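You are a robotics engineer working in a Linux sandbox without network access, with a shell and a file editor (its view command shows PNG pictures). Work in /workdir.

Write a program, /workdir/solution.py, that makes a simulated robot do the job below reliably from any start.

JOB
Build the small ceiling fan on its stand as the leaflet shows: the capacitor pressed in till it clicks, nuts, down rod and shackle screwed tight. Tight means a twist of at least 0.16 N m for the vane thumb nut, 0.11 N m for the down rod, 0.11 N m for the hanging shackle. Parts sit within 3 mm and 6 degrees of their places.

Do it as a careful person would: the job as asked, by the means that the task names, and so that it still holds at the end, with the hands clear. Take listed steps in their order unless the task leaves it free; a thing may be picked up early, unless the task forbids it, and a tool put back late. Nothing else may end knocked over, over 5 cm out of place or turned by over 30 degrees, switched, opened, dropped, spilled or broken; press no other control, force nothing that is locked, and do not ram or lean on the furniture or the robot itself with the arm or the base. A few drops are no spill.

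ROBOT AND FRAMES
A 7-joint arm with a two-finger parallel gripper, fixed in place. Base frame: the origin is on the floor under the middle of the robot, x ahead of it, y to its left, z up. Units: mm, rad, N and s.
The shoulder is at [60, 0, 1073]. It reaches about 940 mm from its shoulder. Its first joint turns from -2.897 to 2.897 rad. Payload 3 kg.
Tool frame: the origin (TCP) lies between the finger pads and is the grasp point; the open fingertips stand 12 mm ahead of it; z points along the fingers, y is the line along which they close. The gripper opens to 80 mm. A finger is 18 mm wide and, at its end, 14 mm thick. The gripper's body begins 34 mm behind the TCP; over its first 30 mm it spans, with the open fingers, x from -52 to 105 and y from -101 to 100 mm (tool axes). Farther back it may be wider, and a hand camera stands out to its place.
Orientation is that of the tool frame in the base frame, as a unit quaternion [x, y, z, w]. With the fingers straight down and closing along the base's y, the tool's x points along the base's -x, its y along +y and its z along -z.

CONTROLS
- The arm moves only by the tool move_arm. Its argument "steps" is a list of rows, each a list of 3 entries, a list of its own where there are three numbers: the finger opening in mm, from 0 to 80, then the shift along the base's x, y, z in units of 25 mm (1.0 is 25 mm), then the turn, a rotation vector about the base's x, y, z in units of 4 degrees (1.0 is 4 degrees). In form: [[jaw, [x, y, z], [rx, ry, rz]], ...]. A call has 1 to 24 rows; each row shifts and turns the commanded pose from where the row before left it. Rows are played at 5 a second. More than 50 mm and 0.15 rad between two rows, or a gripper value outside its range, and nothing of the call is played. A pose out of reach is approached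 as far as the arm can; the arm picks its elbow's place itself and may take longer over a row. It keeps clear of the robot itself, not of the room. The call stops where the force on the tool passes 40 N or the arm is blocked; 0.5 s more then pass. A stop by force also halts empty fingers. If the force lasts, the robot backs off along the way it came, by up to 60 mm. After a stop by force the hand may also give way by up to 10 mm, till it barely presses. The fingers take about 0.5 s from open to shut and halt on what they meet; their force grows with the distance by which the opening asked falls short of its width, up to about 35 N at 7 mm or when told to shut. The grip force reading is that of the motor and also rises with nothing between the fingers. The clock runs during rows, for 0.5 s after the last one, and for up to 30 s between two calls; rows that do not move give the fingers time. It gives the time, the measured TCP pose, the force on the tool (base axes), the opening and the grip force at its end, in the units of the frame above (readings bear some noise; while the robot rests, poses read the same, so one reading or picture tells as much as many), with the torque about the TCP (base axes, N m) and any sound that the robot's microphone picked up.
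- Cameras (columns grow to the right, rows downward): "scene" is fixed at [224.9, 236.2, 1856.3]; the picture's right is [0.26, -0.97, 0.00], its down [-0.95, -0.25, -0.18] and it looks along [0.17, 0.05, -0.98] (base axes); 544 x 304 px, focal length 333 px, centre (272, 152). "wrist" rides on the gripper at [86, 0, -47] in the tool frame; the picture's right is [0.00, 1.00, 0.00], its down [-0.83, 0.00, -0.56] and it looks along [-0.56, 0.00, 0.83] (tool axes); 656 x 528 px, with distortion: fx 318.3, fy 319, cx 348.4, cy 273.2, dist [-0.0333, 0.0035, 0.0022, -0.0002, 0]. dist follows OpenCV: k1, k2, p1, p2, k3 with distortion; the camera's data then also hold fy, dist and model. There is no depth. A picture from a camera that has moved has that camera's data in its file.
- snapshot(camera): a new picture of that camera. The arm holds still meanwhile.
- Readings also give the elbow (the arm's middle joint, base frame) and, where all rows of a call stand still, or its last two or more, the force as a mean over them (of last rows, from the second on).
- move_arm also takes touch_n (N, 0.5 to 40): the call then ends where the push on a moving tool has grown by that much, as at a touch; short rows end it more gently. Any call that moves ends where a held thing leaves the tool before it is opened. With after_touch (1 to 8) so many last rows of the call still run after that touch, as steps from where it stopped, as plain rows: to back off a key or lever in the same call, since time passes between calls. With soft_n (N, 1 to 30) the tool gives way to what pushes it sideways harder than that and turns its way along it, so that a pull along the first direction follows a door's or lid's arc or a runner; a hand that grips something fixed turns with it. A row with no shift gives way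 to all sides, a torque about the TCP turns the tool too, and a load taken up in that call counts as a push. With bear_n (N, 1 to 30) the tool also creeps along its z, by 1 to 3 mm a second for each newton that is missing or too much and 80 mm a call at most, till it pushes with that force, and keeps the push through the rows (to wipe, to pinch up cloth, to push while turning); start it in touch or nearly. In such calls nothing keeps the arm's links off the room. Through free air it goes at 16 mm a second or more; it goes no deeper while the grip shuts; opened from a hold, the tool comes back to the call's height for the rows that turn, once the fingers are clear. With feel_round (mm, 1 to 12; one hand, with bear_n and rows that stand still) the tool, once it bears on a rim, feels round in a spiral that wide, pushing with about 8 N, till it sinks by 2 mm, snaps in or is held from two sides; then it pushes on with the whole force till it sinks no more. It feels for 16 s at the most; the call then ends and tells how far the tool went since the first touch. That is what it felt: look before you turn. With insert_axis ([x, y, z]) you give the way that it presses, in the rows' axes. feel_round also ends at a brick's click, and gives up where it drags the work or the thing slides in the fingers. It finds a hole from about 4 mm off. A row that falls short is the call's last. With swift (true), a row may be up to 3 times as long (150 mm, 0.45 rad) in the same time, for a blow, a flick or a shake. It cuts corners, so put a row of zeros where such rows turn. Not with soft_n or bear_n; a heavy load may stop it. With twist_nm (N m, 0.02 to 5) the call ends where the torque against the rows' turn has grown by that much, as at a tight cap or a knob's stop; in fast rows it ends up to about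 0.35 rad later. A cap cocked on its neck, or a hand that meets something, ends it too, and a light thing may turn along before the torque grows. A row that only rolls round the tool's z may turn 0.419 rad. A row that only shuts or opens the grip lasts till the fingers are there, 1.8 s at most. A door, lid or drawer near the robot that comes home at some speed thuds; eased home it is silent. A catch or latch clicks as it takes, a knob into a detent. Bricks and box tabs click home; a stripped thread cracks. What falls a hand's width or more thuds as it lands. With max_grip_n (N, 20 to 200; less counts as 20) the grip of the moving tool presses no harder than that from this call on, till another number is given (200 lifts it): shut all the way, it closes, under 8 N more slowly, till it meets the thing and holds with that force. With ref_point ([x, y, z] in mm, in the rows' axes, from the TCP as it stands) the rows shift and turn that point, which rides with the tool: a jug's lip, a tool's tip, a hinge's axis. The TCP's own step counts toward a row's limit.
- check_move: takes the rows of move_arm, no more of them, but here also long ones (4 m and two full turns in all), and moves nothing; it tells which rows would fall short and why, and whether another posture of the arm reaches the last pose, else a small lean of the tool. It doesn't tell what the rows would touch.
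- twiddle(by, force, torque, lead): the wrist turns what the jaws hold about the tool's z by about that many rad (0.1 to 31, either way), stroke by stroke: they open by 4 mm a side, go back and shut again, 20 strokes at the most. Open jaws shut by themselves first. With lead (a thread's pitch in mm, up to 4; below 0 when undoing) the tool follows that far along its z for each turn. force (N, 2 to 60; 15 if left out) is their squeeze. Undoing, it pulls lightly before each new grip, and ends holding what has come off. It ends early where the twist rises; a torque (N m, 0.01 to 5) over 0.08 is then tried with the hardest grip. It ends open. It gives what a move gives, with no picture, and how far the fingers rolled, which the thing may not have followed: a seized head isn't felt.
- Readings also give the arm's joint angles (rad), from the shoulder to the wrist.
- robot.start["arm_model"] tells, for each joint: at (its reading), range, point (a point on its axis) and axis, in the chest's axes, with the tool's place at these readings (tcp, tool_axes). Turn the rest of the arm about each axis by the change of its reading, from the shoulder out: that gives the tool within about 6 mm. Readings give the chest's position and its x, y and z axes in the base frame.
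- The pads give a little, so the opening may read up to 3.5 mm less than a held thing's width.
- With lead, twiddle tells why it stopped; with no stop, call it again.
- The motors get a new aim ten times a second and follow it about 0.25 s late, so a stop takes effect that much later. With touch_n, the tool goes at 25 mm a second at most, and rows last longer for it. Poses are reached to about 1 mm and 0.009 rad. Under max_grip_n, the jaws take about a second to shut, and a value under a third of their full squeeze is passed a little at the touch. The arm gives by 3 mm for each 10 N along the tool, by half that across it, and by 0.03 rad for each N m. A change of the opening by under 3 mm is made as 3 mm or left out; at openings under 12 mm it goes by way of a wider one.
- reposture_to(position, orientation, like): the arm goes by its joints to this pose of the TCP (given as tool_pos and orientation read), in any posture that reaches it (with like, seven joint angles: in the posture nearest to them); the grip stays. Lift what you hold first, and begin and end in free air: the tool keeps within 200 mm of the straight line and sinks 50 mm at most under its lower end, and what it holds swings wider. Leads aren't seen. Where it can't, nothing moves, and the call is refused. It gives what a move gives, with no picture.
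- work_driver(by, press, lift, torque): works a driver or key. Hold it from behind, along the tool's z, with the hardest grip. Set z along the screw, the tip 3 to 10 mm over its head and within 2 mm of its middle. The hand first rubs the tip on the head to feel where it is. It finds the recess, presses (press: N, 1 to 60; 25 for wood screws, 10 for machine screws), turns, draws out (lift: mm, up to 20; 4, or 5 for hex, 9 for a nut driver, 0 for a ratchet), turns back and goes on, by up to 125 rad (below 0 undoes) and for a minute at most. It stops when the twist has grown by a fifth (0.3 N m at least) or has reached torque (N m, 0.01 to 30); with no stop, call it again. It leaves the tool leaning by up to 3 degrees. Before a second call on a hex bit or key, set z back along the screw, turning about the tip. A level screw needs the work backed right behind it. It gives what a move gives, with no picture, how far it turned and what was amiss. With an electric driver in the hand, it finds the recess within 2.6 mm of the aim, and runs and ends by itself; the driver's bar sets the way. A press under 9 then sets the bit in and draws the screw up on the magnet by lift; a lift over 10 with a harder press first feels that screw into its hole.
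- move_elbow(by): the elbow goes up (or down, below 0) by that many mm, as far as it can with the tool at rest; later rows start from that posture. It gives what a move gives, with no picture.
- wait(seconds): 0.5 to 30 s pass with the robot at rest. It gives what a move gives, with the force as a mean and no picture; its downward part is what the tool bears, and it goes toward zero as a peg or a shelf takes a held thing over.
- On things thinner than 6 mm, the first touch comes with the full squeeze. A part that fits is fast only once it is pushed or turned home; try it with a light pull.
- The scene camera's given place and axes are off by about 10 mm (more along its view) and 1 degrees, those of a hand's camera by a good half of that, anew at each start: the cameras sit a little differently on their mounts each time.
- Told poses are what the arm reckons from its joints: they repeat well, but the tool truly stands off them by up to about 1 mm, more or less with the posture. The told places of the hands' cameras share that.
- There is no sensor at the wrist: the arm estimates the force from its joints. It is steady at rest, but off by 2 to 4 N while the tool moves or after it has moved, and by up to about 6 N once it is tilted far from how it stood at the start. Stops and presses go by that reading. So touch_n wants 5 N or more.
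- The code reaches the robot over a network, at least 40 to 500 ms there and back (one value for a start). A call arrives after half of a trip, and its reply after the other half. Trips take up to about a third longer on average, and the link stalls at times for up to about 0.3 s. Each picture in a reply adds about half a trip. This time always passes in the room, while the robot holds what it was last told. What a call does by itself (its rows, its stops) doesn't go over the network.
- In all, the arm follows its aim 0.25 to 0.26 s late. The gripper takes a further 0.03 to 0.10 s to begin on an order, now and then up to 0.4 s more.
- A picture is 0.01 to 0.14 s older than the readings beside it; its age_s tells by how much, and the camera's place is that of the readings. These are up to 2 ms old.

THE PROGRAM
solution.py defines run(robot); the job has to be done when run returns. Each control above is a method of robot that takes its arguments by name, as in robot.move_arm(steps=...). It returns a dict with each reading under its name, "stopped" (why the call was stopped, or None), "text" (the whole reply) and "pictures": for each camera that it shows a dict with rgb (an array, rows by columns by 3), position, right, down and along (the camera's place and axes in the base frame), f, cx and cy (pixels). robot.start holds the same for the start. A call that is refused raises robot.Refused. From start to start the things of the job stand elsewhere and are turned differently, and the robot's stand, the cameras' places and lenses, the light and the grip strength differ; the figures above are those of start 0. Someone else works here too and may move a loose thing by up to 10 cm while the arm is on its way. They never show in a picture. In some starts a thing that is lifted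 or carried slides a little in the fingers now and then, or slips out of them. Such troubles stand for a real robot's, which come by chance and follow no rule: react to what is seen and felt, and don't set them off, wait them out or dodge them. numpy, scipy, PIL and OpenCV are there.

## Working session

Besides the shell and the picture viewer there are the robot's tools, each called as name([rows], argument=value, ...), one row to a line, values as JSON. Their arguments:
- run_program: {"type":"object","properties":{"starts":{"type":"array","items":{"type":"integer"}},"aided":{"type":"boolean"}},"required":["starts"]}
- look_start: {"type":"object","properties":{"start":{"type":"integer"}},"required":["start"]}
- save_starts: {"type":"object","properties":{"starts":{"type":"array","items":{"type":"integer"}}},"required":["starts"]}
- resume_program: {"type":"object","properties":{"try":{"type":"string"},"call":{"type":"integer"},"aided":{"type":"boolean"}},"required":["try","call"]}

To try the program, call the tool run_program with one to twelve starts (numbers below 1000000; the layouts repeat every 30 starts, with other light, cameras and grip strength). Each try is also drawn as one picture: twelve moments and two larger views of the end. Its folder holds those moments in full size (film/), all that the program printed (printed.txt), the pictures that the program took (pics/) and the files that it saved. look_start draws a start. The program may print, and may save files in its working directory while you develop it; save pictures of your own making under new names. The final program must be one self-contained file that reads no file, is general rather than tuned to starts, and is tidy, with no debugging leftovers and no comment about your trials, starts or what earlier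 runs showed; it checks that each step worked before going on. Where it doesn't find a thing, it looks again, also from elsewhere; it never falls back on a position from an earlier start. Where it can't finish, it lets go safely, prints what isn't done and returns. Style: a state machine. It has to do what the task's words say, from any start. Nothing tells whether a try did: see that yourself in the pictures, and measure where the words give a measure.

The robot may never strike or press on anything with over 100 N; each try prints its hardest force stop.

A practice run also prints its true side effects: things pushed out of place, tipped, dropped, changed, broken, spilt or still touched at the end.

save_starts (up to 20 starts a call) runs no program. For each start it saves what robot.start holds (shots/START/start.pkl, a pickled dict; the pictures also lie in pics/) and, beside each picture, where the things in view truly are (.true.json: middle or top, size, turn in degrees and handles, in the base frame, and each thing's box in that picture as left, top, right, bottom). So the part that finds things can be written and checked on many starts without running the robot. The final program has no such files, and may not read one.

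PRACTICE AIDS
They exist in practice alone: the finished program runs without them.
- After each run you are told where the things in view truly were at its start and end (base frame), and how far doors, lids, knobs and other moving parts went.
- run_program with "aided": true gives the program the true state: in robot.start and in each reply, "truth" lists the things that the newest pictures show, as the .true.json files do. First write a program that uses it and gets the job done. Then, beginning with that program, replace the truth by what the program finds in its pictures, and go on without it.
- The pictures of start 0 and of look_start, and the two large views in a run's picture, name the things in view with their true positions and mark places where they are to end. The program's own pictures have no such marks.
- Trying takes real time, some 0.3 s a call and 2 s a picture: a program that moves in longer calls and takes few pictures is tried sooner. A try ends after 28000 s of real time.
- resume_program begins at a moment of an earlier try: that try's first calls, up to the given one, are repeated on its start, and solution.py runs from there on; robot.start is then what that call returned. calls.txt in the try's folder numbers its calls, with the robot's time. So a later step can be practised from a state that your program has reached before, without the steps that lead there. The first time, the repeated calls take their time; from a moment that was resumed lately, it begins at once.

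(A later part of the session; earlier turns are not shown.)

```bash
cd /workdir && ls -la . src dev runs && wc -l src/*.py && cat build.py && cat src/00_head.py src/10_geometry.py src/20_shapes.py
```

```text
.:
total 128
drwxr-xr-x  9 agent agent  4096 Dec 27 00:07 .
drwxr-xr-x 22 root  root   4096 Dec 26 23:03 ..
-rw-r--r--  1 agent agent   265 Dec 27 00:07 build.py
drwxr-xr-x  2 agent agent  4096 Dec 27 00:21 dev
-rw-r--r--  1 agent agent  2860 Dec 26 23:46 explib.py
-rw-r--r--  1 agent agent   478 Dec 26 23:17 mont.py
drwxr-xr-x  2 agent agent  4096 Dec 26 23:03 pics
drwxr-xr-x 23 agent agent  4096 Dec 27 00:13 runs
drwxr-xr-x 32 agent agent  4096 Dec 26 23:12 shots
-rw-r--r--  1 agent agent 37014 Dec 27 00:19 solution.py
drwxr-xr-x  2 agent agent  4096 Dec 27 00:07 src
drwxr-xr-x  3 agent agent  4096 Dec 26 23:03 start0
-rw-r--r--  1 agent agent   722 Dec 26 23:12 survey.py
-rw-r--r--  1 agent agent 35013 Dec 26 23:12 survey.txt
drwxr-xr-x  2 agent agent  4096 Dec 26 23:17 view

dev:
total 172
drwxr-xr-x 2 agent agent  4096 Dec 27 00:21 .
drwxr-xr-x 9 agent agent  4096 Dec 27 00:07 ..
-rw-r--r-- 1 agent agent  4418 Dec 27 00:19 cal.pkl
-rw-r--r-- 1 agent agent  3090 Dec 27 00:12 collect.py
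-rw-r--r-- 1 agent agent  1891 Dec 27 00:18 ds.py
-rw-r--r-- 1 agent agent   847 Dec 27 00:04 f1.py
-rw-r--r-- 1 agent agent 33925 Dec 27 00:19 fan.py
-rw-r--r-- 1 agent agent  8871 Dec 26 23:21 geo.py
-rw-r--r-- 1 agent agent 37429 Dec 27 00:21 gt.pkl
-rw-r--r-- 1 agent agent  1210 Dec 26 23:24 h1.py
-rw-r--r-- 1 agent agent   879 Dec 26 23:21 m1.py
-rw-r--r-- 1 agent agent  1424 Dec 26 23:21 m2.py
-rw-r--r-- 1 agent agent   984 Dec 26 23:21 m3.py
-rw-r--r-- 1 agent agent   953 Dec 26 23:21 mx.pkl
-rw-r--r-- 1 agent agent  1766 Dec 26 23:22 p1.py
-rw-r--r-- 1 agent agent  1467 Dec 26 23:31 p2.py
-rw-r--r-- 1 agent agent  1226 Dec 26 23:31 reach.py
-rw-r--r-- 1 agent agent   660 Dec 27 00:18 t1.py
-rw-r--r-- 1 agent agent   706 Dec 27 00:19 t2.py
-rw-r--r-- 1 agent agent  1707 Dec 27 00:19 t3.py
-rw-r--r-- 1 agent agent   808 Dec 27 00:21 t4.py
-rw-r--r-- 1 agent agent   997 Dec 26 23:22 v1.py
-rw-r--r-- 1 agent agent  1394 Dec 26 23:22 v2.py

runs:
total 92
drwxr-xr-x 23 agent agent 4096 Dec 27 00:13 .
drwxr-xr-x  9 agent agent 4096 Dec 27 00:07 ..
drwxr-xr-x  3 agent agent 4096 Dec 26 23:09 002_start1
drwxr-xr-x  4 agent agent 4096 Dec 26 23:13 004_start0
drwxr-xr-x  4 agent agent 4096 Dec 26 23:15 005_start0
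drwxr-xr-x  4 agent agent 4096 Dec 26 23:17 006_start0
drwxr-xr-x  4 agent agent 4096 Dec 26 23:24 007_start0
drwxr-xr-x  4 agent agent 4096 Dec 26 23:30 008_start0
drwxr-xr-x  4 agent agent 4096 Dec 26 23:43 009_start0
drwxr-xr-x  4 agent agent 4096 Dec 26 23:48 010_start0
drwxr-xr-x  4 agent agent 4096 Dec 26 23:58 011_start0
drwxr-xr-x  4 agent agent 4096 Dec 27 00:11 012_start28
drwxr-xr-x  4 agent agent 4096 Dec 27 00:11 012_start3
drwxr-xr-x  4 agent agent 4096 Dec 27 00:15 013_start0
drwxr-xr-x  4 agent agent 4096 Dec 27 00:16 013_start1
drwxr-xr-x  4 agent agent 4096 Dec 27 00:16 013_start10
drwxr-xr-x  4 agent agent 4096 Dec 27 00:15 013_start2
drwxr-xr-x  4 agent agent 4096 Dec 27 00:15 013_start4
drwxr-xr-x  4 agent agent 4096 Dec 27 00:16 013_start5
drwxr-xr-x  4 agent agent 4096 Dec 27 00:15 013_start6
drwxr-xr-x  4 agent agent 4096 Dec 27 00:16 013_start7
drwxr-xr-x  4 agent agent 4096 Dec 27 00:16 013_start8
drwxr-xr-x  4 agent agent 4096 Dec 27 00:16 013_start9

src:
total 52
drwxr-xr-x 2 agent agent  4096 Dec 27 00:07 .
drwxr-xr-x 9 agent agent  4096 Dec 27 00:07 ..
-rw-r--r-- 1 agent agent   632 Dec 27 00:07 00_head.py
-rw-r--r-- 1 agent agent  2695 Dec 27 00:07 10_geometry.py
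-rw-r--r-- 1 agent agent  6651 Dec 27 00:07 20_shapes.py
-rw-r--r-- 1 agent agent  3444 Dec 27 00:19 30_catalogue.py
-rw-r--r-- 1 agent agent 10369 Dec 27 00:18 40_vision.py
-rw-r--r-- 1 agent agent  6428 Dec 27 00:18 50_arm.py
-rw-r--r-- 1 agent agent  3706 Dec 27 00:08 60_world.py
   17 src/00_head.py
   95 src/10_geometry.py
  149 src/20_shapes.py
   60 src/30_catalogue.py
  197 src/40_vision.py
  138 src/50_arm.py
   69 src/60_world.py
  725 total
import glob,sys
src=''.join(open(f).read() for f in sorted(glob.glob('/workdir/src/[0-9]*.py')))
open('/workdir/dev/fan.py','w').write(src)
extra=''.join('\n'+open(f).read() for f in sys.argv[1:])
open('/workdir/solution.py','w').write(src.rstrip('\n')+'\n'+extra)
"""Build the small ceiling fan on its stand, in the order of the leaflet.

Every thing is known by its shape. It is found by laying that shape over the edges in the
wrist camera's pictures, and measured again before it is gripped and while it is held.
Grips and paths are chosen against a height map of all that has been seen. A state machine
(class Job) takes each part through fetching, fitting, tightening and checking.

Lengths are in mm and angles in rad; a pose is a 4 x 4 matrix in the base frame.
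"""
import enum
import functools
import itertools

import cv2
import numpy as np
from scipy.spatial.transform import Rotation

# ---------------------------------------------------------------------------- geometry

X, Y, Z = np.eye(3)
DEG = np.pi / 180
inverse = np.linalg.inv


def length(v):
    return np.linalg.norm(v, axis=-1)


def unit(v):
    v = np.asarray(v, float)
    return v / np.maximum(length(v), 1e-9)[..., None]


def turn(vector):
    """The rotation matrix of a rotation vector (or of each of many)."""
    vector = np.asarray(vector, float)
    return Rotation.from_rotvec(vector.reshape(-1, 3)).as_matrix().reshape(vector.shape + (3,))


def turn_vector(axes):
    return Rotation.from_matrix(axes).as_rotvec()


def about(axis, angle):
    return turn(np.multiply.outer(angle, axis))


def heading(angle):
    return np.stack([np.cos(angle), np.sin(angle), np.zeros_like(angle)], -1)


def bearing(v):
    return np.arctan2(v[..., 1], v[..., 0])


def wrap(angle, middle=0.0):
    return (angle - middle + np.pi) % (2 * np.pi) - np.pi + middle


def circle(count):
    return np.arange(count) * 2 * np.pi / count


def sphere(count):
    """Evenly spread unit vectors, from straight up to straight down."""
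    z = np.linspace(1, -1, count)
    return heading(np.arange(count) * 2.39996) * np.sqrt(1 - z * z)[:, None] + np.outer(z, Z)


def swing(start, end):
    """The rotation vector that takes one direction to another by the shortest way."""
    axis = np.cross(start, end)
    angle = np.arctan2(length(axis), np.sum(start * end, -1))
    return unit(axis + 1e-7 * X) * angle[..., None]


def pose(position=(0, 0, 0), axes=np.eye(3)):
    position, axes = np.asarray(position, float), np.asarray(axes, float)
    out = np.zeros(np.broadcast_shapes(position.shape[:-1], axes.shape[:-2]) + (4, 4))
    out[..., :3, :3], out[..., :3, 3], out[..., 3, 3] = axes, position, 1
    return out


def place(frame, points):
    """Points of a frame (or of each of many) in the axes that the frame is given in."""
    moved = points @ np.swapaxes(frame[..., :3, :3], -1, -2)
    return moved + (frame[..., :3, 3] if frame.ndim == 2 else frame[..., None, :3, 3])


def raised(frame, by):
    return pose(np.multiply.outer(by, Z)) @ frame


def tilt(frame):
    return np.arccos(np.clip(frame[..., 2, 2], -1, 1))


def levelled(frame):
    return pose(frame[:3, 3], turn(swing(frame[:3, 2], Z)) @ frame[:3, :3])


def grid(*ranges):
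    return np.stack(np.meshgrid(*ranges, indexing="ij"), -1).reshape(-1, len(ranges))


def steps_along(start, end, spacing):
    """The middles of equal pieces of a line, and the length of a piece."""
    span = length(end - start)
    count = max(1, int(np.ceil(span / spacing)))
    return start + np.outer((np.arange(count) + 0.5) / count, end - start), span / count


# ------------------------------------------------------------------------------ shapes

class Solid:
    """A body made from a flat outline. Its edges are points, each with a short piece of line."""

    CELL = 0.2

    def __init__(self, outline, filled, low, high, frame):
        self.outline, self.frame = np.array(outline, float), pose() if frame is None else frame
        self.middle = (np.array(low) + high) / 2
        self.radius = length(np.subtract(high, low)) / 2
        self.corner = filled.min(0) - 1
        mask = np.zeros(((filled.max(0) + 1 - self.corner) / self.CELL).astype(int)[::-1], np.uint8)
        cv2.fillPoly(mask, [np.round((filled - self.corner) / self.CELL).astype(np.int32)], 1)
        self.mask = cv2.erode(mask, np.ones((5, 5), np.uint8)).astype(bool)

    def within_outline(self, u, v):
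        column = ((u - self.corner[0]) / self.CELL + 0.5).astype(int).clip(0, self.mask.shape[1] - 1)
        row = ((v - self.corner[1]) / self.CELL + 0.5).astype(int).clip(0, self.mask.shape[0] - 1)
        return self.mask[row, column]

    def sides(self):
        return zip(self.outline, np.roll(self.outline, -1, 0))

    def hides(self, points, eye):
        """Which of the points lie behind this body, seen from the eye."""
        rays = unit(eye - points)
        nearest = np.sum((self.middle - points) * rays, 1)
        half = np.sqrt(np.maximum(self.radius ** 2 - length(self.middle - points) ** 2 + nearest ** 2, 0))
        enter, leave = np.maximum(nearest - half, 0.3), np.minimum(nearest + half, length(eye - points))
        hidden = leave > enter
        if hidden.any():
            depth = enter[hidden, None] + np.outer((leave - enter)[hidden], np.linspace(0, 1, 48) ** 1.5)
            hidden[hidden] = self.contains(points[hidden, None] + depth[..., None] * rays[hidden, None]).any(1)
        return hidden


class Lathe(Solid):
    """An outline of (radius, height) pairs, listed up the outside and spun about z."""

    def __init__(self, outline, frame=None):
        filled = np.array(outline, float)
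        (_, bottom), (radius, top) = filled.min(0), filled.max(0)
        filled[filled[:, 0] == 0, 0] = -2
        super().__init__(outline, filled, (-radius, 0, bottom), (radius, 0, top), frame)

    def contains(self, points):
        return self.within_outline(np.hypot(points[..., 0], points[..., 1]), points[..., 2])

    def edges(self, eye, spacing):
        for start, end in self.sides():
            if start[0] > 0:
                angles = circle(max(10, int(2 * np.pi * start[0] / spacing)))
                yield (start[0] * heading(angles) + start[1] * Z,
                       heading(angles + np.pi / 2) * start[0] * angles[1])
            widen, rise = end - start
            if rise > 0 and start[0] > 0:
                grazing = (start[0] + widen * (eye[2] - start[1]) / rise) / max(length(eye[:2]), 1e-6)
                for side in (-1, 1) if abs(grazing) < 1 else ():
                    out = heading(bearing(eye) + side * np.arccos(grazing))
                    yield line_edge(start[0] * out + start[1] * Z, end[0] * out + end[1] * Z, spacing)

    def surface(self, spacing):
        for start, end in self.sides():
            if start[0] > 0 or end[0] > 0:
                for radius, height in [start, *steps_along(start, end, spacing)[0]]:
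                    yield radius * heading(circle(int(2 * np.pi * radius / spacing) + 1)) + height * Z


class Prism(Solid):
    """An outline in x and y, drawn out along z."""

    def __init__(self, outline, bottom, top, frame=None):
        filled = np.array(outline, float)
        super().__init__(outline, filled, (*filled.min(0), bottom), (*filled.max(0), top), frame)
        self.levels = (bottom, top)

    def contains(self, points):
        return (self.within_outline(points[..., 0], points[..., 1])
                & (points[..., 2] > self.levels[0] + 0.25) & (points[..., 2] < self.levels[1] - 0.25))

    def edges(self, eye, spacing):
        for start, end in self.sides():
            for level in self.levels:
                yield line_edge(np.r_[start, level], np.r_[end, level], spacing)
            if len(self.outline) == 4:
                yield line_edge(np.r_[start, self.levels[0]], np.r_[start, self.levels[1]], spacing)

    def surface(self, spacing):
        rim = np.vstack([[start, *steps_along(start, end, spacing)[0]] for start, end in self.sides()])
        face = grid(*(np.arange(low, high, spacing) for low, high in zip(rim.min(0), rim.max(0))))
        face = face[self.within_outline(*face.T)]
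        for level in np.linspace(*self.levels, int(np.ptp(self.levels) / spacing) + 2):
            yield np.c_[rim, np.full(len(rim), level)]
        for level in self.levels:
            yield np.c_[face, np.full(len(face), level)]


def line_edge(start, end, spacing):
    points, piece = steps_along(start, end, spacing)
    return points, np.tile(unit(end - start) * piece, (len(points), 1))


def block(x, y, z, frame=None):
    return Prism([(x[0], y[0]), (x[1], y[0]), (x[1], y[1]), (x[0], y[1])], *z, frame)


def peg(radius, bottom, top, frame=None):
    return Lathe([(0, bottom), (radius, bottom), (radius, top), (0, top)], frame)


class Shape:
    """A rigid thing as a union of solids. `spacing` is the distance between its edge points."""

    def __init__(self, solids, spacing=2.0):
        self.solids, self.spacing = solids, spacing

    def hides(self, points, eye):
        hidden = np.zeros(len(points), bool)
        for solid in self.solids:
            back = inverse(solid.frame)
            hidden[~hidden] = solid.hides(place(back, points[~hidden]), place(back, eye))
        return hidden

    def edges(self, eye):
        """The edges and outlines that show from the eye: points and their pieces of line."""
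        points, pieces = [], []
        for solid in self.solids:
            for at, along in solid.edges(place(inverse(solid.frame), eye), self.spacing):
                points.append(place(solid.frame, at))
                pieces.append(along @ solid.frame[:3, :3].T)
        points, pieces = np.vstack(points), np.vstack(pieces)
        seen = ~self.hides(points, eye)
        return points[seen], pieces[seen]

    @functools.cache
    def surface(self, spacing):
        return np.vstack([place(solid.frame, np.vstack(list(solid.surface(spacing)))) for solid in self.solids])

    def middle(self):
        points = self.surface(4.0)
        return (points.min(0) + points.max(0)) / 2

    def radius(self):
        return length(self.surface(4.0) - self.middle).max()
```

```bash
cd /workdir && cat src/30_catalogue.py src/40_vision.py
```

```text
# ------------------------------------------------------------------ the things' shapes
# The z of a part points up when the part is fitted. The motor's origin is the middle of its
# top, with x toward the capacitor's socket; a vane's origin is the same point.

TABLE = 740.0
BOARD_TOP = TABLE + 8
MOTOR_TOP = TABLE + 72
ARMS = pose(axes=about(Z, np.array([180, 60, -60]) * DEG))
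PIN_AT, STUD_AT, SOCKET_AT = 55.0, 76.0, 25.0


def rounded(x, y, radius, start, end):
    return [(x + radius * np.cos(a), y + radius * np.sin(a)) for a in np.linspace(start, end, 4) * DEG]


MOTOR_BODY = Lathe([(0, -52), (68, -52), (88, -38), (93, -24.2), (93, -19.3), (93, -3), (90, 0), (0, 0)])
MOTOR = Shape(
    [MOTOR_BODY, peg(5.8, 0, 15.5), Lathe([(10.3, 0), (12.7, 0), (12.7, 7.4), (10.3, 7.4)], pose(SOCKET_AT * X))]
    + [solid for arm in ARMS for solid in (
        peg(2.45, 0, 10, arm @ pose(PIN_AT * X)), peg(2.95, 0, 17.5, arm @ pose(STUD_AT * X)),
        block((161, 175), (-13.8, 13.8), (-60, -0.8), arm), block((50, 180), (-20, 20), (-72, -60), arm))],
    spacing=5.0)
BOARD = Shape([block((-125, 125), (-125, 125), (-8, 0))], spacing=8.0)
VANE = Shape([
    block((46.2, 200), (-11, 11), (0, 6)),
    Lathe([(2.95, 5.9), (3.0, 5.9), (3.0, 6), (2.95, 6)], pose(PIN_AT * X)),
    Lathe([(3.55, 5.9), (3.6, 5.9), (3.6, 6), (3.55, 6)], pose(STUD_AT * X)),
    Prism(rounded(117.7, -16.5, 7.7, 180, 270) + rounded(240, -8, 20, 270, 360)
          + rounded(240, 8, 20, 0, 90) + rounded(117.7, 16.5, 7.7, 90, 180),
          -2.5, 0, pose(8.5 * Z, about(X, 7.2 * DEG)))], spacing=4.0)
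NUT = Shape([Lathe([(2.9, 0), (7, 0), (7, 4), (12.3, 4), (12.3, 14), (2.9, 14)])])
CAPACITOR = Shape([Lathe([(0, 0), (8.6, 0), (9.85, 1.2), (9.85, 36), (0, 36)])])
ROD = Shape([Lathe([(0, 0), (8.8, 0), (8.8, 150), (5.2, 154), (5.2, 169), (0, 169)])], spacing=3.0)
MOTOR_CANOPY = Shape([Lathe([(40, 0), (43.7, 0), (43.7, 40), (16, 54), (16, 68), (9.35, 68), (9.35, 52), (40, 37)])],
                     spacing=4.0)
SLEEVE = Shape([Lathe([(9.7, 0), (14, 0), (14, 30), (9.7, 30)])])
CEILING_CANOPY = Shape([Lathe([(9.8, 0), (15, 0), (15, 10), (38.7, 27), (38.7, 48), (34.6, 48), (34.6, 29),
                               (9.8, 12)])], spacing=4.0)
SHACKLE = Shape([
    peg(11, 0, 16.5), block((-15, 15), (-12.5, 12.5), (16.5, 19.5)),
    block((-15, -12.3), (-12, 12), (19.5, 50)), block((12.3, 15), (-12, 12), (19.5, 50)),
    Lathe([(0, -12), (10.6, -12), (10.6, -7), (7.4, -2), (7.4, 2), (10.6, 7), (10.6, 12), (0, 12)],
          pose(36.4 * Z, about(Y, np.pi / 2)))], spacing=2.5)

# The hand, in the tool frame.
CAMERA_MOUNT = pose((86, 0, -47), turn(turn_vector(np.array([[0, -0.8271, -0.5621], [1, 0, 0], [0, -0.5621, 0.8271]]))))
HAND = Shape([
    block((-23, 23), (-101, 101), (-50, -34)), block((-32, 32), (-101, 101), (-100, -48)),
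    block((-52, -31), (-35, 35), (-85, -41)), block((30, 76), (-20, 20), (-100, -62)),
    block((74, 108), (-22, 22), (-85, -46)), block((-88, 40), (-30, 30), (-145, -105)), peg(46, -190, -100)])


@functools.cache
def fingers(opening, grown=0.0):
    outline = np.array([(-grown, 12 + grown), (-grown, -6), (14 - grown, -34), (38 + grown, -34),
                        (14.5 + grown, -5), (14.5 + grown, 12 + grown)]) + (opening / 2, 0)
    across = np.array([[0, 0, 1], [1, 0, 0], [0, 1, 0]])
    return Shape([Prism(outline, -9 - grown, 9 + grown, pose(axes=about(Z, side) @ across)) for side in (0, np.pi)])


# ------------------------------------------------------------------------------ vision

def told_camera(data):
    return pose(data["position"], turn(turn_vector(np.c_[data["right"], data["down"], data["along"]])))


class Picture:
    """A picture without its lens distortion. A wrist picture knows the tool's pose and opening."""

    BINS = 8

    def __init__(self, data, camera, tool=None, opening=80.0):
        self.lens = np.array([[data["f"], 0, data["cx"]], [0, data.get("fy", data["f"]), data["cy"]], [0, 0, 1]])
        self.size = data["rgb"].shape[1::-1]
        maps = cv2.initUndistortRectifyMap(self.lens, np.array(data.get("dist", [0.0] * 5)), None, self.lens,
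                                           self.size, cv2.CV_32FC1)
        self.rgb = cv2.remap(data["rgb"].astype(np.float32), *maps, cv2.INTER_CUBIC).clip(0, 255)
        self.image = cv2.GaussianBlur(np.sqrt(self.rgb + 8), (0, 0), 0.6)
        self.camera, self.tool, self.responses = camera, tool, {}
        self.screens = [] if tool is None else [(fingers(round(opening), 1.5), tool)]

    @property
    def eye(self):
        return self.camera[:3, 3]

    def homogeneous(self, points):
        return place(inverse(self.camera), points) @ self.lens.T

    def pixels(self, points):
        seen = self.homogeneous(points)
        return seen[..., :2] / np.maximum(seen[..., 2:], 1)

    def shows(self, points, screens=()):
        """Which points lie within the picture and behind neither the fingers nor the screens."""
        pixels = self.pixels(points)
        shown = ((pixels > 3) & (pixels < np.subtract(self.size, 4))).all(1)
        for shape, frame in [*self.screens, *screens]:
            back = inverse(frame)
            shown[shown] = ~shape.hides(place(back, points[shown]), place(back, self.eye))
        return shown

    def sample(self, image, pixels):
        return cv2.remap(image, pixels.astype(np.float32), None, cv2.INTER_LINEAR, borderMode=cv2.BORDER_REPLICATE)

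    def edges_across(self, pixels, normals, reach):
        """The offsets and strengths of the edges that cross each normal within `reach` pixels."""
        offsets = np.arange(-reach - 1, reach + 1.1, 0.5)
        line = pixels[:, None] + offsets[:, None] * normals[:, None]
        sideways = normals[:, None, ::-1] * (1, -1)
        profile = sum(self.sample(self.image, line + side * sideways) for side in (-1.2, 0, 1.2)) / 3
        slope = length(profile[:, 2:] - profile[:, :-2])
        before, middle, after = slope[:, :-2], slope[:, 1:-1], slope[:, 2:]
        peaks = offsets[2:-2] + 0.25 * (before - after) / np.minimum(before - 2 * middle + after, -1e-6)
        strengths = ((middle > before) & (middle >= after)) * edge_strength(middle)
        return np.where(strengths > 0, peaks, 0), strengths

    def response(self, spread):
        """For each direction and pixel, how strong an edge of that direction is within `spread` pixels."""
        if spread not in self.responses:
            du, dv = (cv2.Sobel(self.image, -1, *order, scale=1 / 8) for order in ((1, 0), (0, 1)))
            uu, uv, vv = (cv2.blur(np.sum(a * b, 2), (3, 3)) for a, b in ((du, du), (du, dv), (dv, dv)))
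            strength, direction = edge_strength(np.sqrt(uu + vv + 1e-6)), np.arctan2(2 * uv, uu - vv) / 2
            window = cv2.getStructuringElement(cv2.MORPH_ELLIPSE, (2 * spread + 1,) * 2)
            layers = [strength * np.cos(direction - angle) ** 8 for angle in circle(self.BINS) / 2]
            self.responses[spread] = np.stack([
                0.6 * cv2.dilate(layer, window) + 0.4 * cv2.GaussianBlur(cv2.dilate(layer, None), (0, 0), spread / 2)
                for layer in layers]).astype(np.float32)
        return self.responses[spread]


def edge_strength(slope):
    return np.clip((slope - 0.15) / 0.55, 0, 1)


class Evidence:
    """The picture edges near a shape's own edges, and how a change of pose would move the latter."""

    def __init__(self, shape, frame, pictures, screens, reach):
        parts, middle = [], place(frame, shape.middle)
        for picture in pictures:
            points, pieces = shape.edges(place(inverse(frame), picture.eye))
            points, pieces = place(frame, points), pieces @ frame[:3, :3].T
            shown = picture.shows(points, screens)
            if not shown.any():
                continue
            points, pixels = points[shown], picture.pixels(points[shown])
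            along = picture.pixels(points + pieces[shown] / 10) - pixels
            normals = unit(along)[:, ::-1] * (1, -1)
            pull = np.stack([np.sum((picture.pixels(points + axis / 10) - pixels) * normals, 1) * 10
                             for axis in np.eye(3)], 1)
            axes = picture.camera[:3, :3]
            effect = np.c_[pull, np.cross(points - middle, pull),
                           -pull @ axes, -np.cross(points - picture.eye, pull) @ axes]
            parts.append((effect, length(along) * 10, *picture.edges_across(pixels, normals, reach)))
        nothing = (np.zeros((0, 12)), np.zeros(0), np.zeros((0, 4 * reach + 1)), np.zeros((0, 4 * reach + 1)))
        self.effect, self.spans, self.offsets, self.strengths = map(np.concatenate, zip(nothing, *parts))
        self.reach = reach

    def nearness(self, shifts, width):
        return self.strengths * np.exp(-0.5 * ((self.offsets - shifts[:, None]) / width) ** 2)

    def score(self):
        """The share of the shape's edges that the pictures show in their place."""
        found = self.nearness(np.zeros(len(self.spans)), 1.0).max(1, initial=0)
        return found @ self.spans / (self.spans.sum() + 20)

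    def solve(self, stiffness, strain):
        """The change that lays the edges on the picture's, against a spring that is already strained."""
        effect, change = self.effect[:, :len(strain)], np.zeros(len(strain))
        for width in np.geomspace(self.reach / 2, max(self.reach / 6, 0.6), 10):
            near = self.nearness(effect @ change, width)
            weighted = effect * (self.spans / (near.sum(1) + 0.3))[:, None]
            change = np.linalg.solve(weighted.T @ (effect * near.sum(1)[:, None]) + stiffness,
                                     weighted.T @ np.sum(near * self.offsets, 1) - stiffness @ strain)
        return change


def spring(shifts, turns, axes=np.eye(3)):
    """The stiffness that lets a pose shift and turn by about that much along and about the axes."""
    both = np.kron(np.eye(2), axes)
    return both @ np.diag(1 / np.r_[shifts, turns] ** 2) @ both.T


FREE = spring((5, 5, 5), (0.3, 0.3, 0.3))
STANDING = spring((10, 10, 0.001), (1e-5, 1e-5, 0.3))


def nudged(shape, frame, change):
    middle = place(frame, shape.middle)
    return pose(middle + change[:3], turn(change[3:6])) @ pose(-middle) @ frame


def refine(shape, frame, pictures, stiffness=FREE, screens=(), reaches=(5, 3, 2)):
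    """The pose near `frame` that fits the pictures best, and its score."""
    strain = np.zeros(6)
    for reach in reaches:
        change = Evidence(shape, frame, pictures, screens, reach).solve(stiffness, strain)
        frame, strain = nudged(shape, frame, change), strain + change
    return frame, Evidence(shape, frame, pictures, screens, 2).score()


def calibrate(shape, frame, pictures):
    """Fit a thing's pose and the camera's place on the hand together, and correct the pictures."""
    stiffness, strain = np.zeros((12, 12)), np.zeros(12)
    stiffness[:6, :6], stiffness[6:, 6:] = STANDING, spring((8, 8, 8), (0.02, 0.02, 0.02))
    for reach in (24, 16, 12, 8, 6, 4, 3, 2, 2):
        change = Evidence(shape, frame, pictures, (), reach).solve(stiffness, strain)
        frame, strain = nudged(shape, frame, change), strain + change
        for picture in pictures:
            picture.camera = picture.camera @ pose(change[6:9], turn(change[9:]))
    return frame, Evidence(shape, frame, pictures, (), 2).score()


DIRECTIONS = sphere(200)


@functools.cache
def template(shape, direction):
    """Some edges of a shape as they show from afar, about its middle."""
    points, pieces = shape.edges(shape.middle + DIRECTIONS[direction] * max(300, 3 * shape.radius))
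    reach = np.cumsum(length(np.cross(pieces, DIRECTIONS[direction])))
    chosen = np.searchsorted(reach, np.linspace(0.01, 0.99, 56) * reach[-1])
    return points[chosen] - shape.middle, unit(pieces[chosen])


def search(shape, axes, middles, pictures, spread, count=5):
    """The best few, apart from each other, of the poses with axes[k] and a middle among middles[k]."""
    middles = np.broadcast_to(middles, (len(axes), *middles.shape[-2:]))
    centre = middles.mean((0, 1))
    total, weight = np.zeros(middles.shape[:2]), np.full(middles.shape[:2], 0.3)
    for picture in pictures:
        directions = (unit(picture.eye - centre) @ axes @ DIRECTIONS.T).argmax(1)
        points, pieces = (np.stack(part) @ np.swapaxes(axes, 1, 2)
                          for part in zip(*(template(shape, int(k)) for k in directions)))
        along = picture.pixels(centre + points + pieces) - picture.pixels(centre + points)
        bins = np.round((bearing(along) / np.pi + 0.5) * Picture.BINS).astype(np.int32) % Picture.BINS
        response = picture.response(int(np.clip(round(spread * picture.lens[0, 0] / length(picture.eye - centre)), 1, 8)))
        width, height = picture.size
        offsets = (points @ picture.camera[:3, :3] @ picture.lens.T).astype(np.float32)
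        origins = picture.homogeneous(middles).astype(np.float32)
        shown = picture.shows(middles[0])
        for k in range(len(axes)):
            u, v, depth = (origins[k, :, None, c] + offsets[k, :, c] for c in range(3))
            depth = np.maximum(depth, 1)
            cells = ((v / depth + 0.5).clip(0, height - 1).astype(np.int32) * width
                     + (u / depth + 0.5).clip(0, width - 1).astype(np.int32) + bins[k] * width * height)
            total[k] += response.take(cells).mean(1) * shown
        weight += shown
    scores, best = total / weight, []
    while len(best) < count and scores.max() > 0:
        k, m = np.unravel_index(scores.argmax(), scores.shape)
        best.append(pose(middles[k, m], axes[k]) @ pose(-shape.middle))
        alike = length((axes - axes[k]).reshape(-1, 9)) < 0.6
        scores[alike[:, None] & (length(middles - middles[k, m]) < 4 * spread)] = 0
    return best
```

```bash
cd /workdir && cat src/50_arm.py src/60_world.py; cat dev/collect.py dev/ds.py
```

```text
# ----------------------------------------------------------------------------- the arm

def pointing_down(yaw, lean=np.zeros(3)):
    """Tool axes with the camera on the side opposite to `yaw`, then leant by a rotation vector."""
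    return turn(lean) @ about(Z, yaw) @ np.diag([-1.0, 1.0, -1.0])


def yaw_and_lean(tool):
    lean = swing(-Z, tool[..., :3, 2])
    return bearing(-(turn(-lean) @ tool[..., :3, :3])[..., 0]), lean


class Kinematics:
    """Foretells the arm's posture for many tool poses at once."""

    def __init__(self, start):
        model, chest = start["arm_model"], np.array(start["chest position"])
        self.rest, self.range = np.array(model["at"]), np.array(model["range"])
        self.points, self.axes = np.array(model["point"]) + chest, unit(model["axis"])
        self.tool = pose(model["tcp"] + chest, turn(turn_vector(np.array(model["tool_axes"]).T)))
        self.shoulder = self.points[1]
        self.reach = length(np.diff(self.points[[1, 3, 5]], axis=0)).sum()

    def forward(self, joints):
        """The joints' points and axes and the tool's pose."""
        frame, points, axes = pose(np.zeros((len(joints), 3))), [], []
        for point, axis, change in zip(self.points, self.axes, (joints - self.rest).T):
            points.append(frame[:, :3, :3] @ point + frame[:, :3, 3])
            axes.append(frame[:, :3, :3] @ axis)
            rotation = about(axis, change)
            frame = frame @ pose(point - rotation @ point, rotation)
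        return np.stack(points, 1), np.stack(axes, 1), frame @ self.tool

    def step(self, joints, goals):
        points, axes, tool = self.forward(joints)
        error = np.c_[(goals - tool)[:, :3, 3] / 300,
                      turn_vector(goals[:, :3, :3] @ np.swapaxes(tool[:, :3, :3], 1, 2))]
        effect = np.concatenate([np.cross(axes, tool[:, None, :3, 3] - points) / 300, axes], 2)
        effect[:, 2] = 0
        gram = np.swapaxes(effect, 1, 2) @ effect + 1e-3 * np.eye(6)
        change = (effect @ np.linalg.solve(gram, error[..., None]))[..., 0]
        change /= np.maximum(1, np.abs(change).max(1, keepdims=True) / 0.5)
        return np.clip(joints + change, *self.range.T), length(error)

    def roll(self, tool):
        """The tool's yaw against the arm's own bearing, on the turn that the last joint can make."""
        middle = -self.range[6].mean()
        return wrap(yaw_and_lean(tool)[0] - bearing(tool[..., :3, 3] - self.shoulder), middle)

    def postures(self, tools):
        """Joint angles for each tool pose, and whether they reach it."""
        yaw, lean = yaw_and_lean(tools)
        joints = np.tile([0, 0.5, 0, 1.6, 0, 1.04, 0], (len(tools), 1))
        joints[:, 0], joints[:, 6] = bearing(tools[:, :3, 3] - self.shoulder), -self.roll(tools)
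        for share in np.linspace(-0.1, 2, 16).clip(0, 1):
            joints, error = self.step(joints, pose(tools[:, :3, 3], pointing_down(yaw, share * lean)))
        return joints, error < 0.004

    def at_ease(self, joints, wrist, angle, distance):
        """Whether the postures keep that far from the joints' stops and from a stretched arm."""
        room = np.minimum(joints - self.range[:, 0], self.range[:, 1] - joints).min(1)
        return (room > angle) & (length(wrist - self.shoulder) < self.reach - distance)

    def links(self, joints):
        """The middles of the balls that wrap the wrist and the forearm, and the wrist's own middle."""
        points, axes, tool = self.forward(joints)
        elbow, wrist, across = points[:, 3], points[:, 5], axes[:, 5]
        flange = tool[:, :3, 3] - 210 * tool[:, :3, 2]
        forearm = [wrist + (elbow - wrist) * share + across * side for share in (0, 0.25, 0.5) for side in (-60, 60)]
        return np.stack([flange, wrist, *forearm], 1), wrist


class Slipped(Exception):
    """The held part has left the fingers."""


class Blocked(Exception):
    """The arm did not get where it was sent."""


class Arm:
    """The robot's controls in terms of poses."""

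    STILL = [[0, 0, 0], [0, 0, 0]]

    def __init__(self, robot):
        self.robot, self.kinematics = robot, Kinematics(robot.start)
        self.opening, self.mount = 80.0, CAMERA_MOUNT
        self.read(robot.start)
        self.camera_offset = self.told_tool(robot.start["pictures"]["wrist"])[:3, 3] - self.position

    @staticmethod
    def told_tool(picture):
        return told_camera(picture) @ inverse(CAMERA_MOUNT)

    def read(self, reply):
        self.position = np.array(reply["tool_pos"], float)
        self.tool = pose(self.position, Rotation.from_quat(reply["orientation"]).as_matrix())
        self.joints, self.width = np.array(reply["joint angles"]), reply["width"]
        self.force = np.array(reply.get("mean force", reply["force"]))
        self.stopped, self.text = reply["stopped"], reply["text"]

    def rows(self, start, poses):
        rows = []
        for goal in poses:
            shift, rotation = (goal - start)[:3, 3], turn_vector(goal[:3, :3] @ start[:3, :3].T)
            rows.append([float(self.opening), (shift / 25).tolist(), (rotation / (4 * DEG)).tolist()])
            start = goal
        return rows

    def play(self, rows, **options):
        self.read(self.robot.move_arm(steps=rows, **options))

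    def follow(self, poses, stride=45.0, **options):
        """Go through the poses by straight lines. Tells whether the arm went on to the end."""
        path = [self.tool]
        for goal in poses:
            start = path[-1]
            shift, rotation = (goal - start)[:3, 3], turn_vector(goal[:3, :3] @ start[:3, :3].T)
            count = int(max(length(shift) / stride, length(rotation) / 0.135)) + 1
            shares = np.arange(1, count + 1)[:, None] / count
            path.extend(pose(start[:3, 3] + shares * shift, turn(shares * rotation) @ start[:3, :3]))
        for first in range(1, len(path), 24):
            self.play(self.rows(self.tool if first == 1 else path[first - 1], path[first:first + 24]), **options)
            if self.stopped:
                return False
        return True

    def grip(self, opening):
        self.opening = opening
        self.play([[float(opening), *self.STILL]] * 2)

    def picture(self):
        data = self.robot.snapshot(camera="wrist")["pictures"]["wrist"]
        tool = pose(-self.camera_offset) @ self.told_tool(data)
        return Picture(data, tool @ self.mount, tool, self.width)


# --------------------------------------------------------------- free space and routes

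class HeightMap:
    """The height of the highest thing over each spot of the table."""

    CELL, CORNER, SIZE = 2.0, np.array([-500.0, -1100.0]), (850, 1100)
    LINK_RADIUS = 62.0

    def __init__(self, clouds):
        self.tops = np.full(self.SIZE, TABLE, np.float32)
        for points in clouds:
            np.maximum.at(self.tops, self.cells(points), points[:, 2])
        self.widened = {}

    def cells(self, points):
        return tuple(((points[..., k] - self.CORNER[k]) / self.CELL + 0.5).astype(int).clip(0, self.SIZE[k] - 1)
                     for k in (0, 1))

    def gap(self, points, margin):
        """How far the lowest of the points stands over all that is within `margin` of it sideways."""
        if margin not in self.widened:
            size = 2 * round(margin / self.CELL) + 1
            self.widened[margin] = cv2.dilate(self.tops, cv2.getStructuringElement(cv2.MORPH_ELLIPSE, (size, size)))
        return (points[..., 2] - self.widened[margin][self.cells(points)]).min(-1)

    def link_gap(self, links):
        return np.minimum(self.gap(links, 36) - self.LINK_RADIUS, self.gap(links, 60) - 0.6 * self.LINK_RADIUS)


def route(arm, goal, heights, load=None, clearance=18.0):
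    """Poses that lead straight up, across as low as is safe, and straight down to the goal."""
    kinematics, start = arm.kinematics, arm.tool
    first = wrap(kinematics.roll(start), -arm.joints[6])
    ends = np.array([np.r_[tool[:3, 3], roll, yaw_and_lean(tool)[1]]
                     for tool, roll in ((start, first), (goal, kinematics.roll(goal)))])
    change = ends[1] - ends[0]
    count = int(max(length(change[:2]) / 10, length(change[3:]) / 0.05, 1)) + 2
    way = ends[0] + np.outer(np.linspace(0, 1, count), change)
    poses = pose(way[:, :3], pointing_down(way[:, 3] + bearing(way[:, :3] - kinematics.shoulder), way[:, 4:]))
    body = [HAND.surface(14.0), fingers(round(max(arm.width, arm.opening))).surface(8.0)]
    body = np.vstack(body if load is None else body + [load])
    gap = np.minimum(heights.gap(place(poses, body), 16),
                     heights.link_gap(kinematics.links(kinematics.postures(poses)[0])[0]))
    needed = way[:, 2] + np.maximum(clearance - gap, 0)
    arch = needed.copy()
    for a, b in itertools.combinations(range(count), 2):
        arch[a:b + 1] = np.maximum(arch[a:b + 1], np.linspace(needed[a], needed[b], b - a + 1))
    poses[:, 2, 3] = arch
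    chosen = sorted({*range(0, count, 2), count - 1})
    return [*poses[chosen], goal]


def viewpoint(arm, heights, target, distance, azimuth, slant):
    """A free tool pose that shows the target from about that side, or None."""
    tries = grid(np.arange(0, 200, 20), np.array([1, 0.6, 0.2, -0.5]), circle(24))
    further, share, roll = tries.T
    toward = -(heading(azimuth) * np.sin(slant * share)[:, None] + np.outer(np.cos(slant * share), Z))
    axes = turn(swing(Z, toward)) @ about(Z, roll) @ about(X, -7 * DEG)
    tools = pose(target - toward * (distance + further)[:, None], axes) @ inverse(CAMERA_MOUNT)
    joints, reached = arm.kinematics.postures(tools)
    links, wrist = arm.kinematics.links(joints)
    body = np.vstack([HAND.surface(14.0), fingers(round(arm.opening)).surface(8.0)])
    free = np.minimum(heights.gap(place(tools, body), 16), heights.link_gap(links)) > 15
    free &= reached & arm.kinematics.at_ease(joints, wrist, 0.25, 20)
    lean = length(yaw_and_lean(tools)[1])
    cost = further / 60 + 2 * (1 - share) + 2 * lean ** 2 + 0.1 * np.abs(joints[:, 6] - arm.joints[6])
    return tools[np.where(free, cost, np.inf).argmin()] if free.any() else None


import pickle,sys
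def run(robot):
    sys.stdout=open("log.txt","w"); np.set_printoptions(precision=2,suppress=True,linewidth=200)
    arm=Arm(robot); out={'start':robot.start,'pics':[]}; truth={}
    def note(o):
        for t in o.get('truth',[]): truth[(t['name'],tuple(np.round(np.array(t['centre'])/1)))]=t
    note(robot.start)
    def named(n): return [t for t in truth.values() if t['name']==n]
    m=named('fan motor')[0]; O=np.array(m['centre'])+36.3*heading((m['yaw']+90)*DEG); O[2]=812; b=bearing(O-[60,0,0])
    def flat(z): return np.c_[grid(np.arange(-300,1100,10.),np.arange(-900,1000,10.)),np.full(140*190,z)]
    def look(tag,H,target,d,az,sl):
        g=viewpoint(arm,H,np.array(target,float),d,az,sl*DEG)
        if g is None: print(tag,'no view'); return
        ok=arm.follow(route(arm,g,H))
        q=arm.kinematics.postures(g[None])[0][0]
        print(tag,ok,arm.stopped,(arm.tool-g)[:3,3],'q',arm.joints,'dq',arm.joints-q)
        o=robot.snapshot(camera='wrist'); note(o); d=o['pictures']['wrist']
        out['pics'].append(dict(tag=tag,data=d,tool=pose(-arm.camera_offset)@arm.told_tool(d),width=arm.width,told=arm.tool,joints=arm.joints))
    H=HeightMap([flat(1010)])
    for k,a in enumerate((0,.6,-.6)): look('over',H,[60,0,740]+heading(b+a)*(length(O[:2]-[60,0])-20),520,b+a+np.pi,15)
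    cl=[]
    for t in truth.values():
        c=np.array(t['centre']); s=np.array(t['size'])/2
        if t['name']=='fan motor': cl.append(place(pose(O,about(Z,(m['yaw']+90)*DEG)),MOTOR.surface(1.5))); continue
        if t['tilt']>5 and 'leaf' not in t['name']: s[:2]=s.max()
        g=grid(np.arange(-s[0],s[0],2),np.arange(-s[1],s[1],2)); z=np.full(len(g),t['foot_top_z'][1])
        if 'leaf' in t['name']: print(t); z=np.minimum(z,770+(g[:,1]+s[1])*2)
        cl.append(place(pose([*c[:2],0],about(Z,t['yaw']*DEG)),np.c_[g,z]))
    if not named('leaflet'):
        g=grid(np.arange(170,380,2.),np.arange(-300,300,2.)); cl.append(place(pose([*O[:2],0],about(Z,b)),np.c_[g,np.minimum(1005,770+(g[:,0]-170)*2)]))
    H=HeightMap(cl)
    for a,sl,d in ((180,0,230),(90,35,190),(0,30,190),(-90,35,190),(180,55,190),(180,30,160)): look('motor',H,O,d,b+a*DEG,sl)
    V=np.mean([t['centre'] for t in named('fan vane')],0)
    for a in (120,-120): look('vanes',H,V,280,bearing(V)+a*DEG,20)
    r=named('down rod')[0]; B=np.array(r['centre'])+about(Z,r['yaw']*DEG)@[-85,-85,0]; B[2]=748
    for a,sl in ((180,25),(90,25),(0,12),(-90,25)): look('parts',H,B,330,bearing(B)+a*DEG,sl)
    for t in list(truth.values()):
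        if any(k in t['name'] for k in('nut','capac','sleeve','shack','canopy','down rod')) and not t.get('seen'):
            for u in truth.values():
                if u['name']==t['name'] and length(np.subtract(u['centre'],t['centre']))<8: u['seen']=1
            for a in (125,-125)[:1+(t['tilt']>5)]: look(t['name'],H,t['centre'],150 if t['size'][2]<45 else 190,bearing(np.array(t['centre']))+a*DEG,28)
    out['truth']=list(truth.values()); out['motor']=pose(O,about(Z,(m['yaw']+90)*DEG))
    sys.stdout.flush(); pickle.dump(out,open('set.pkl','wb'))
import pickle,glob,cv2,numpy as np
np.set_printoptions(precision=2,suppress=True,linewidth=200)
def starts(): return sorted({int(f.split('_start')[1].split('/')[0]) for f in glob.glob('/workdir/runs/*/set.pkl')})
def load(s): return pickle.load(open(sorted(glob.glob(f'/workdir/runs/*_start{s}/set.pkl'))[-1],'rb'))
def sheet(ims,cols,f='/workdir/view/a.png',scale=1):
    ims=[cv2.resize(i,None,fx=scale,fy=scale,interpolation=cv2.INTER_AREA if scale<1 else cv2.INTER_CUBIC) for i in ims]
    h=max(i.shape[0] for i in ims); w=max(i.shape[1] for i in ims)
    ims=[cv2.copyMakeBorder(i if i.ndim==3 else cv2.cvtColor(i,cv2.COLOR_GRAY2BGR),0,h-i.shape[0],0,w-i.shape[1],0) for i in ims]
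    while len(ims)%cols: ims.append(np.zeros_like(ims[0]))
    cv2.imwrite(f,np.vstack([np.hstack(ims[i:i+cols]) for i in range(0,len(ims),cols)]))
def bgr(p): return np.ascontiguousarray(p['data']['rgb'][:,:,::-1])
def label(im,t): cv2.putText(im,t,(4,16),0,.5,(0,255,255),1); return im
import fan as F
def pics(d,tag,mount=None):
    return [F.Picture(p['data'],p['tool']@(F.CAMERA_MOUNT if mount is None else mount),p['tool'],p['width']) for p in d['pics'] if p['tag']==tag]
def draw(p,things,size=None,S=1,text=''):
    uv=[]
    for sh,M in things:
        P=F.place(M,sh.edges(F.place(F.inverse(M),p.eye))[0]); uv.append(p.pixels(P[p.shows(P)]))
    uv=np.vstack(uv) if uv else np.zeros((0,2))
    im=(255*(p.rgb[:,:,::-1]/255.)**.7).astype('u1'); o=np.zeros(2)
    if size and len(uv):
        m=((uv.min(0)+uv.max(0))/2).astype(int); h=int(np.ptp(uv,axis=0).max()/2*1.1+8)
        im=cv2.copyMakeBorder(im,h,h,h,h,0)[m[1]:m[1]+2*h,m[0]:m[0]+2*h]; o=m-h; S=size/(2*h)
    im=cv2.resize(im,(size,size) if size else None,fx=S,fy=S,interpolation=cv2.INTER_CUBIC)
    for q in (uv-o+.5)*S-.5: cv2.circle(im,tuple((q*16).astype(int).tolist()),16,(255,0,255),-1,cv2.LINE_AA,4)
    return label(im,text)
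```

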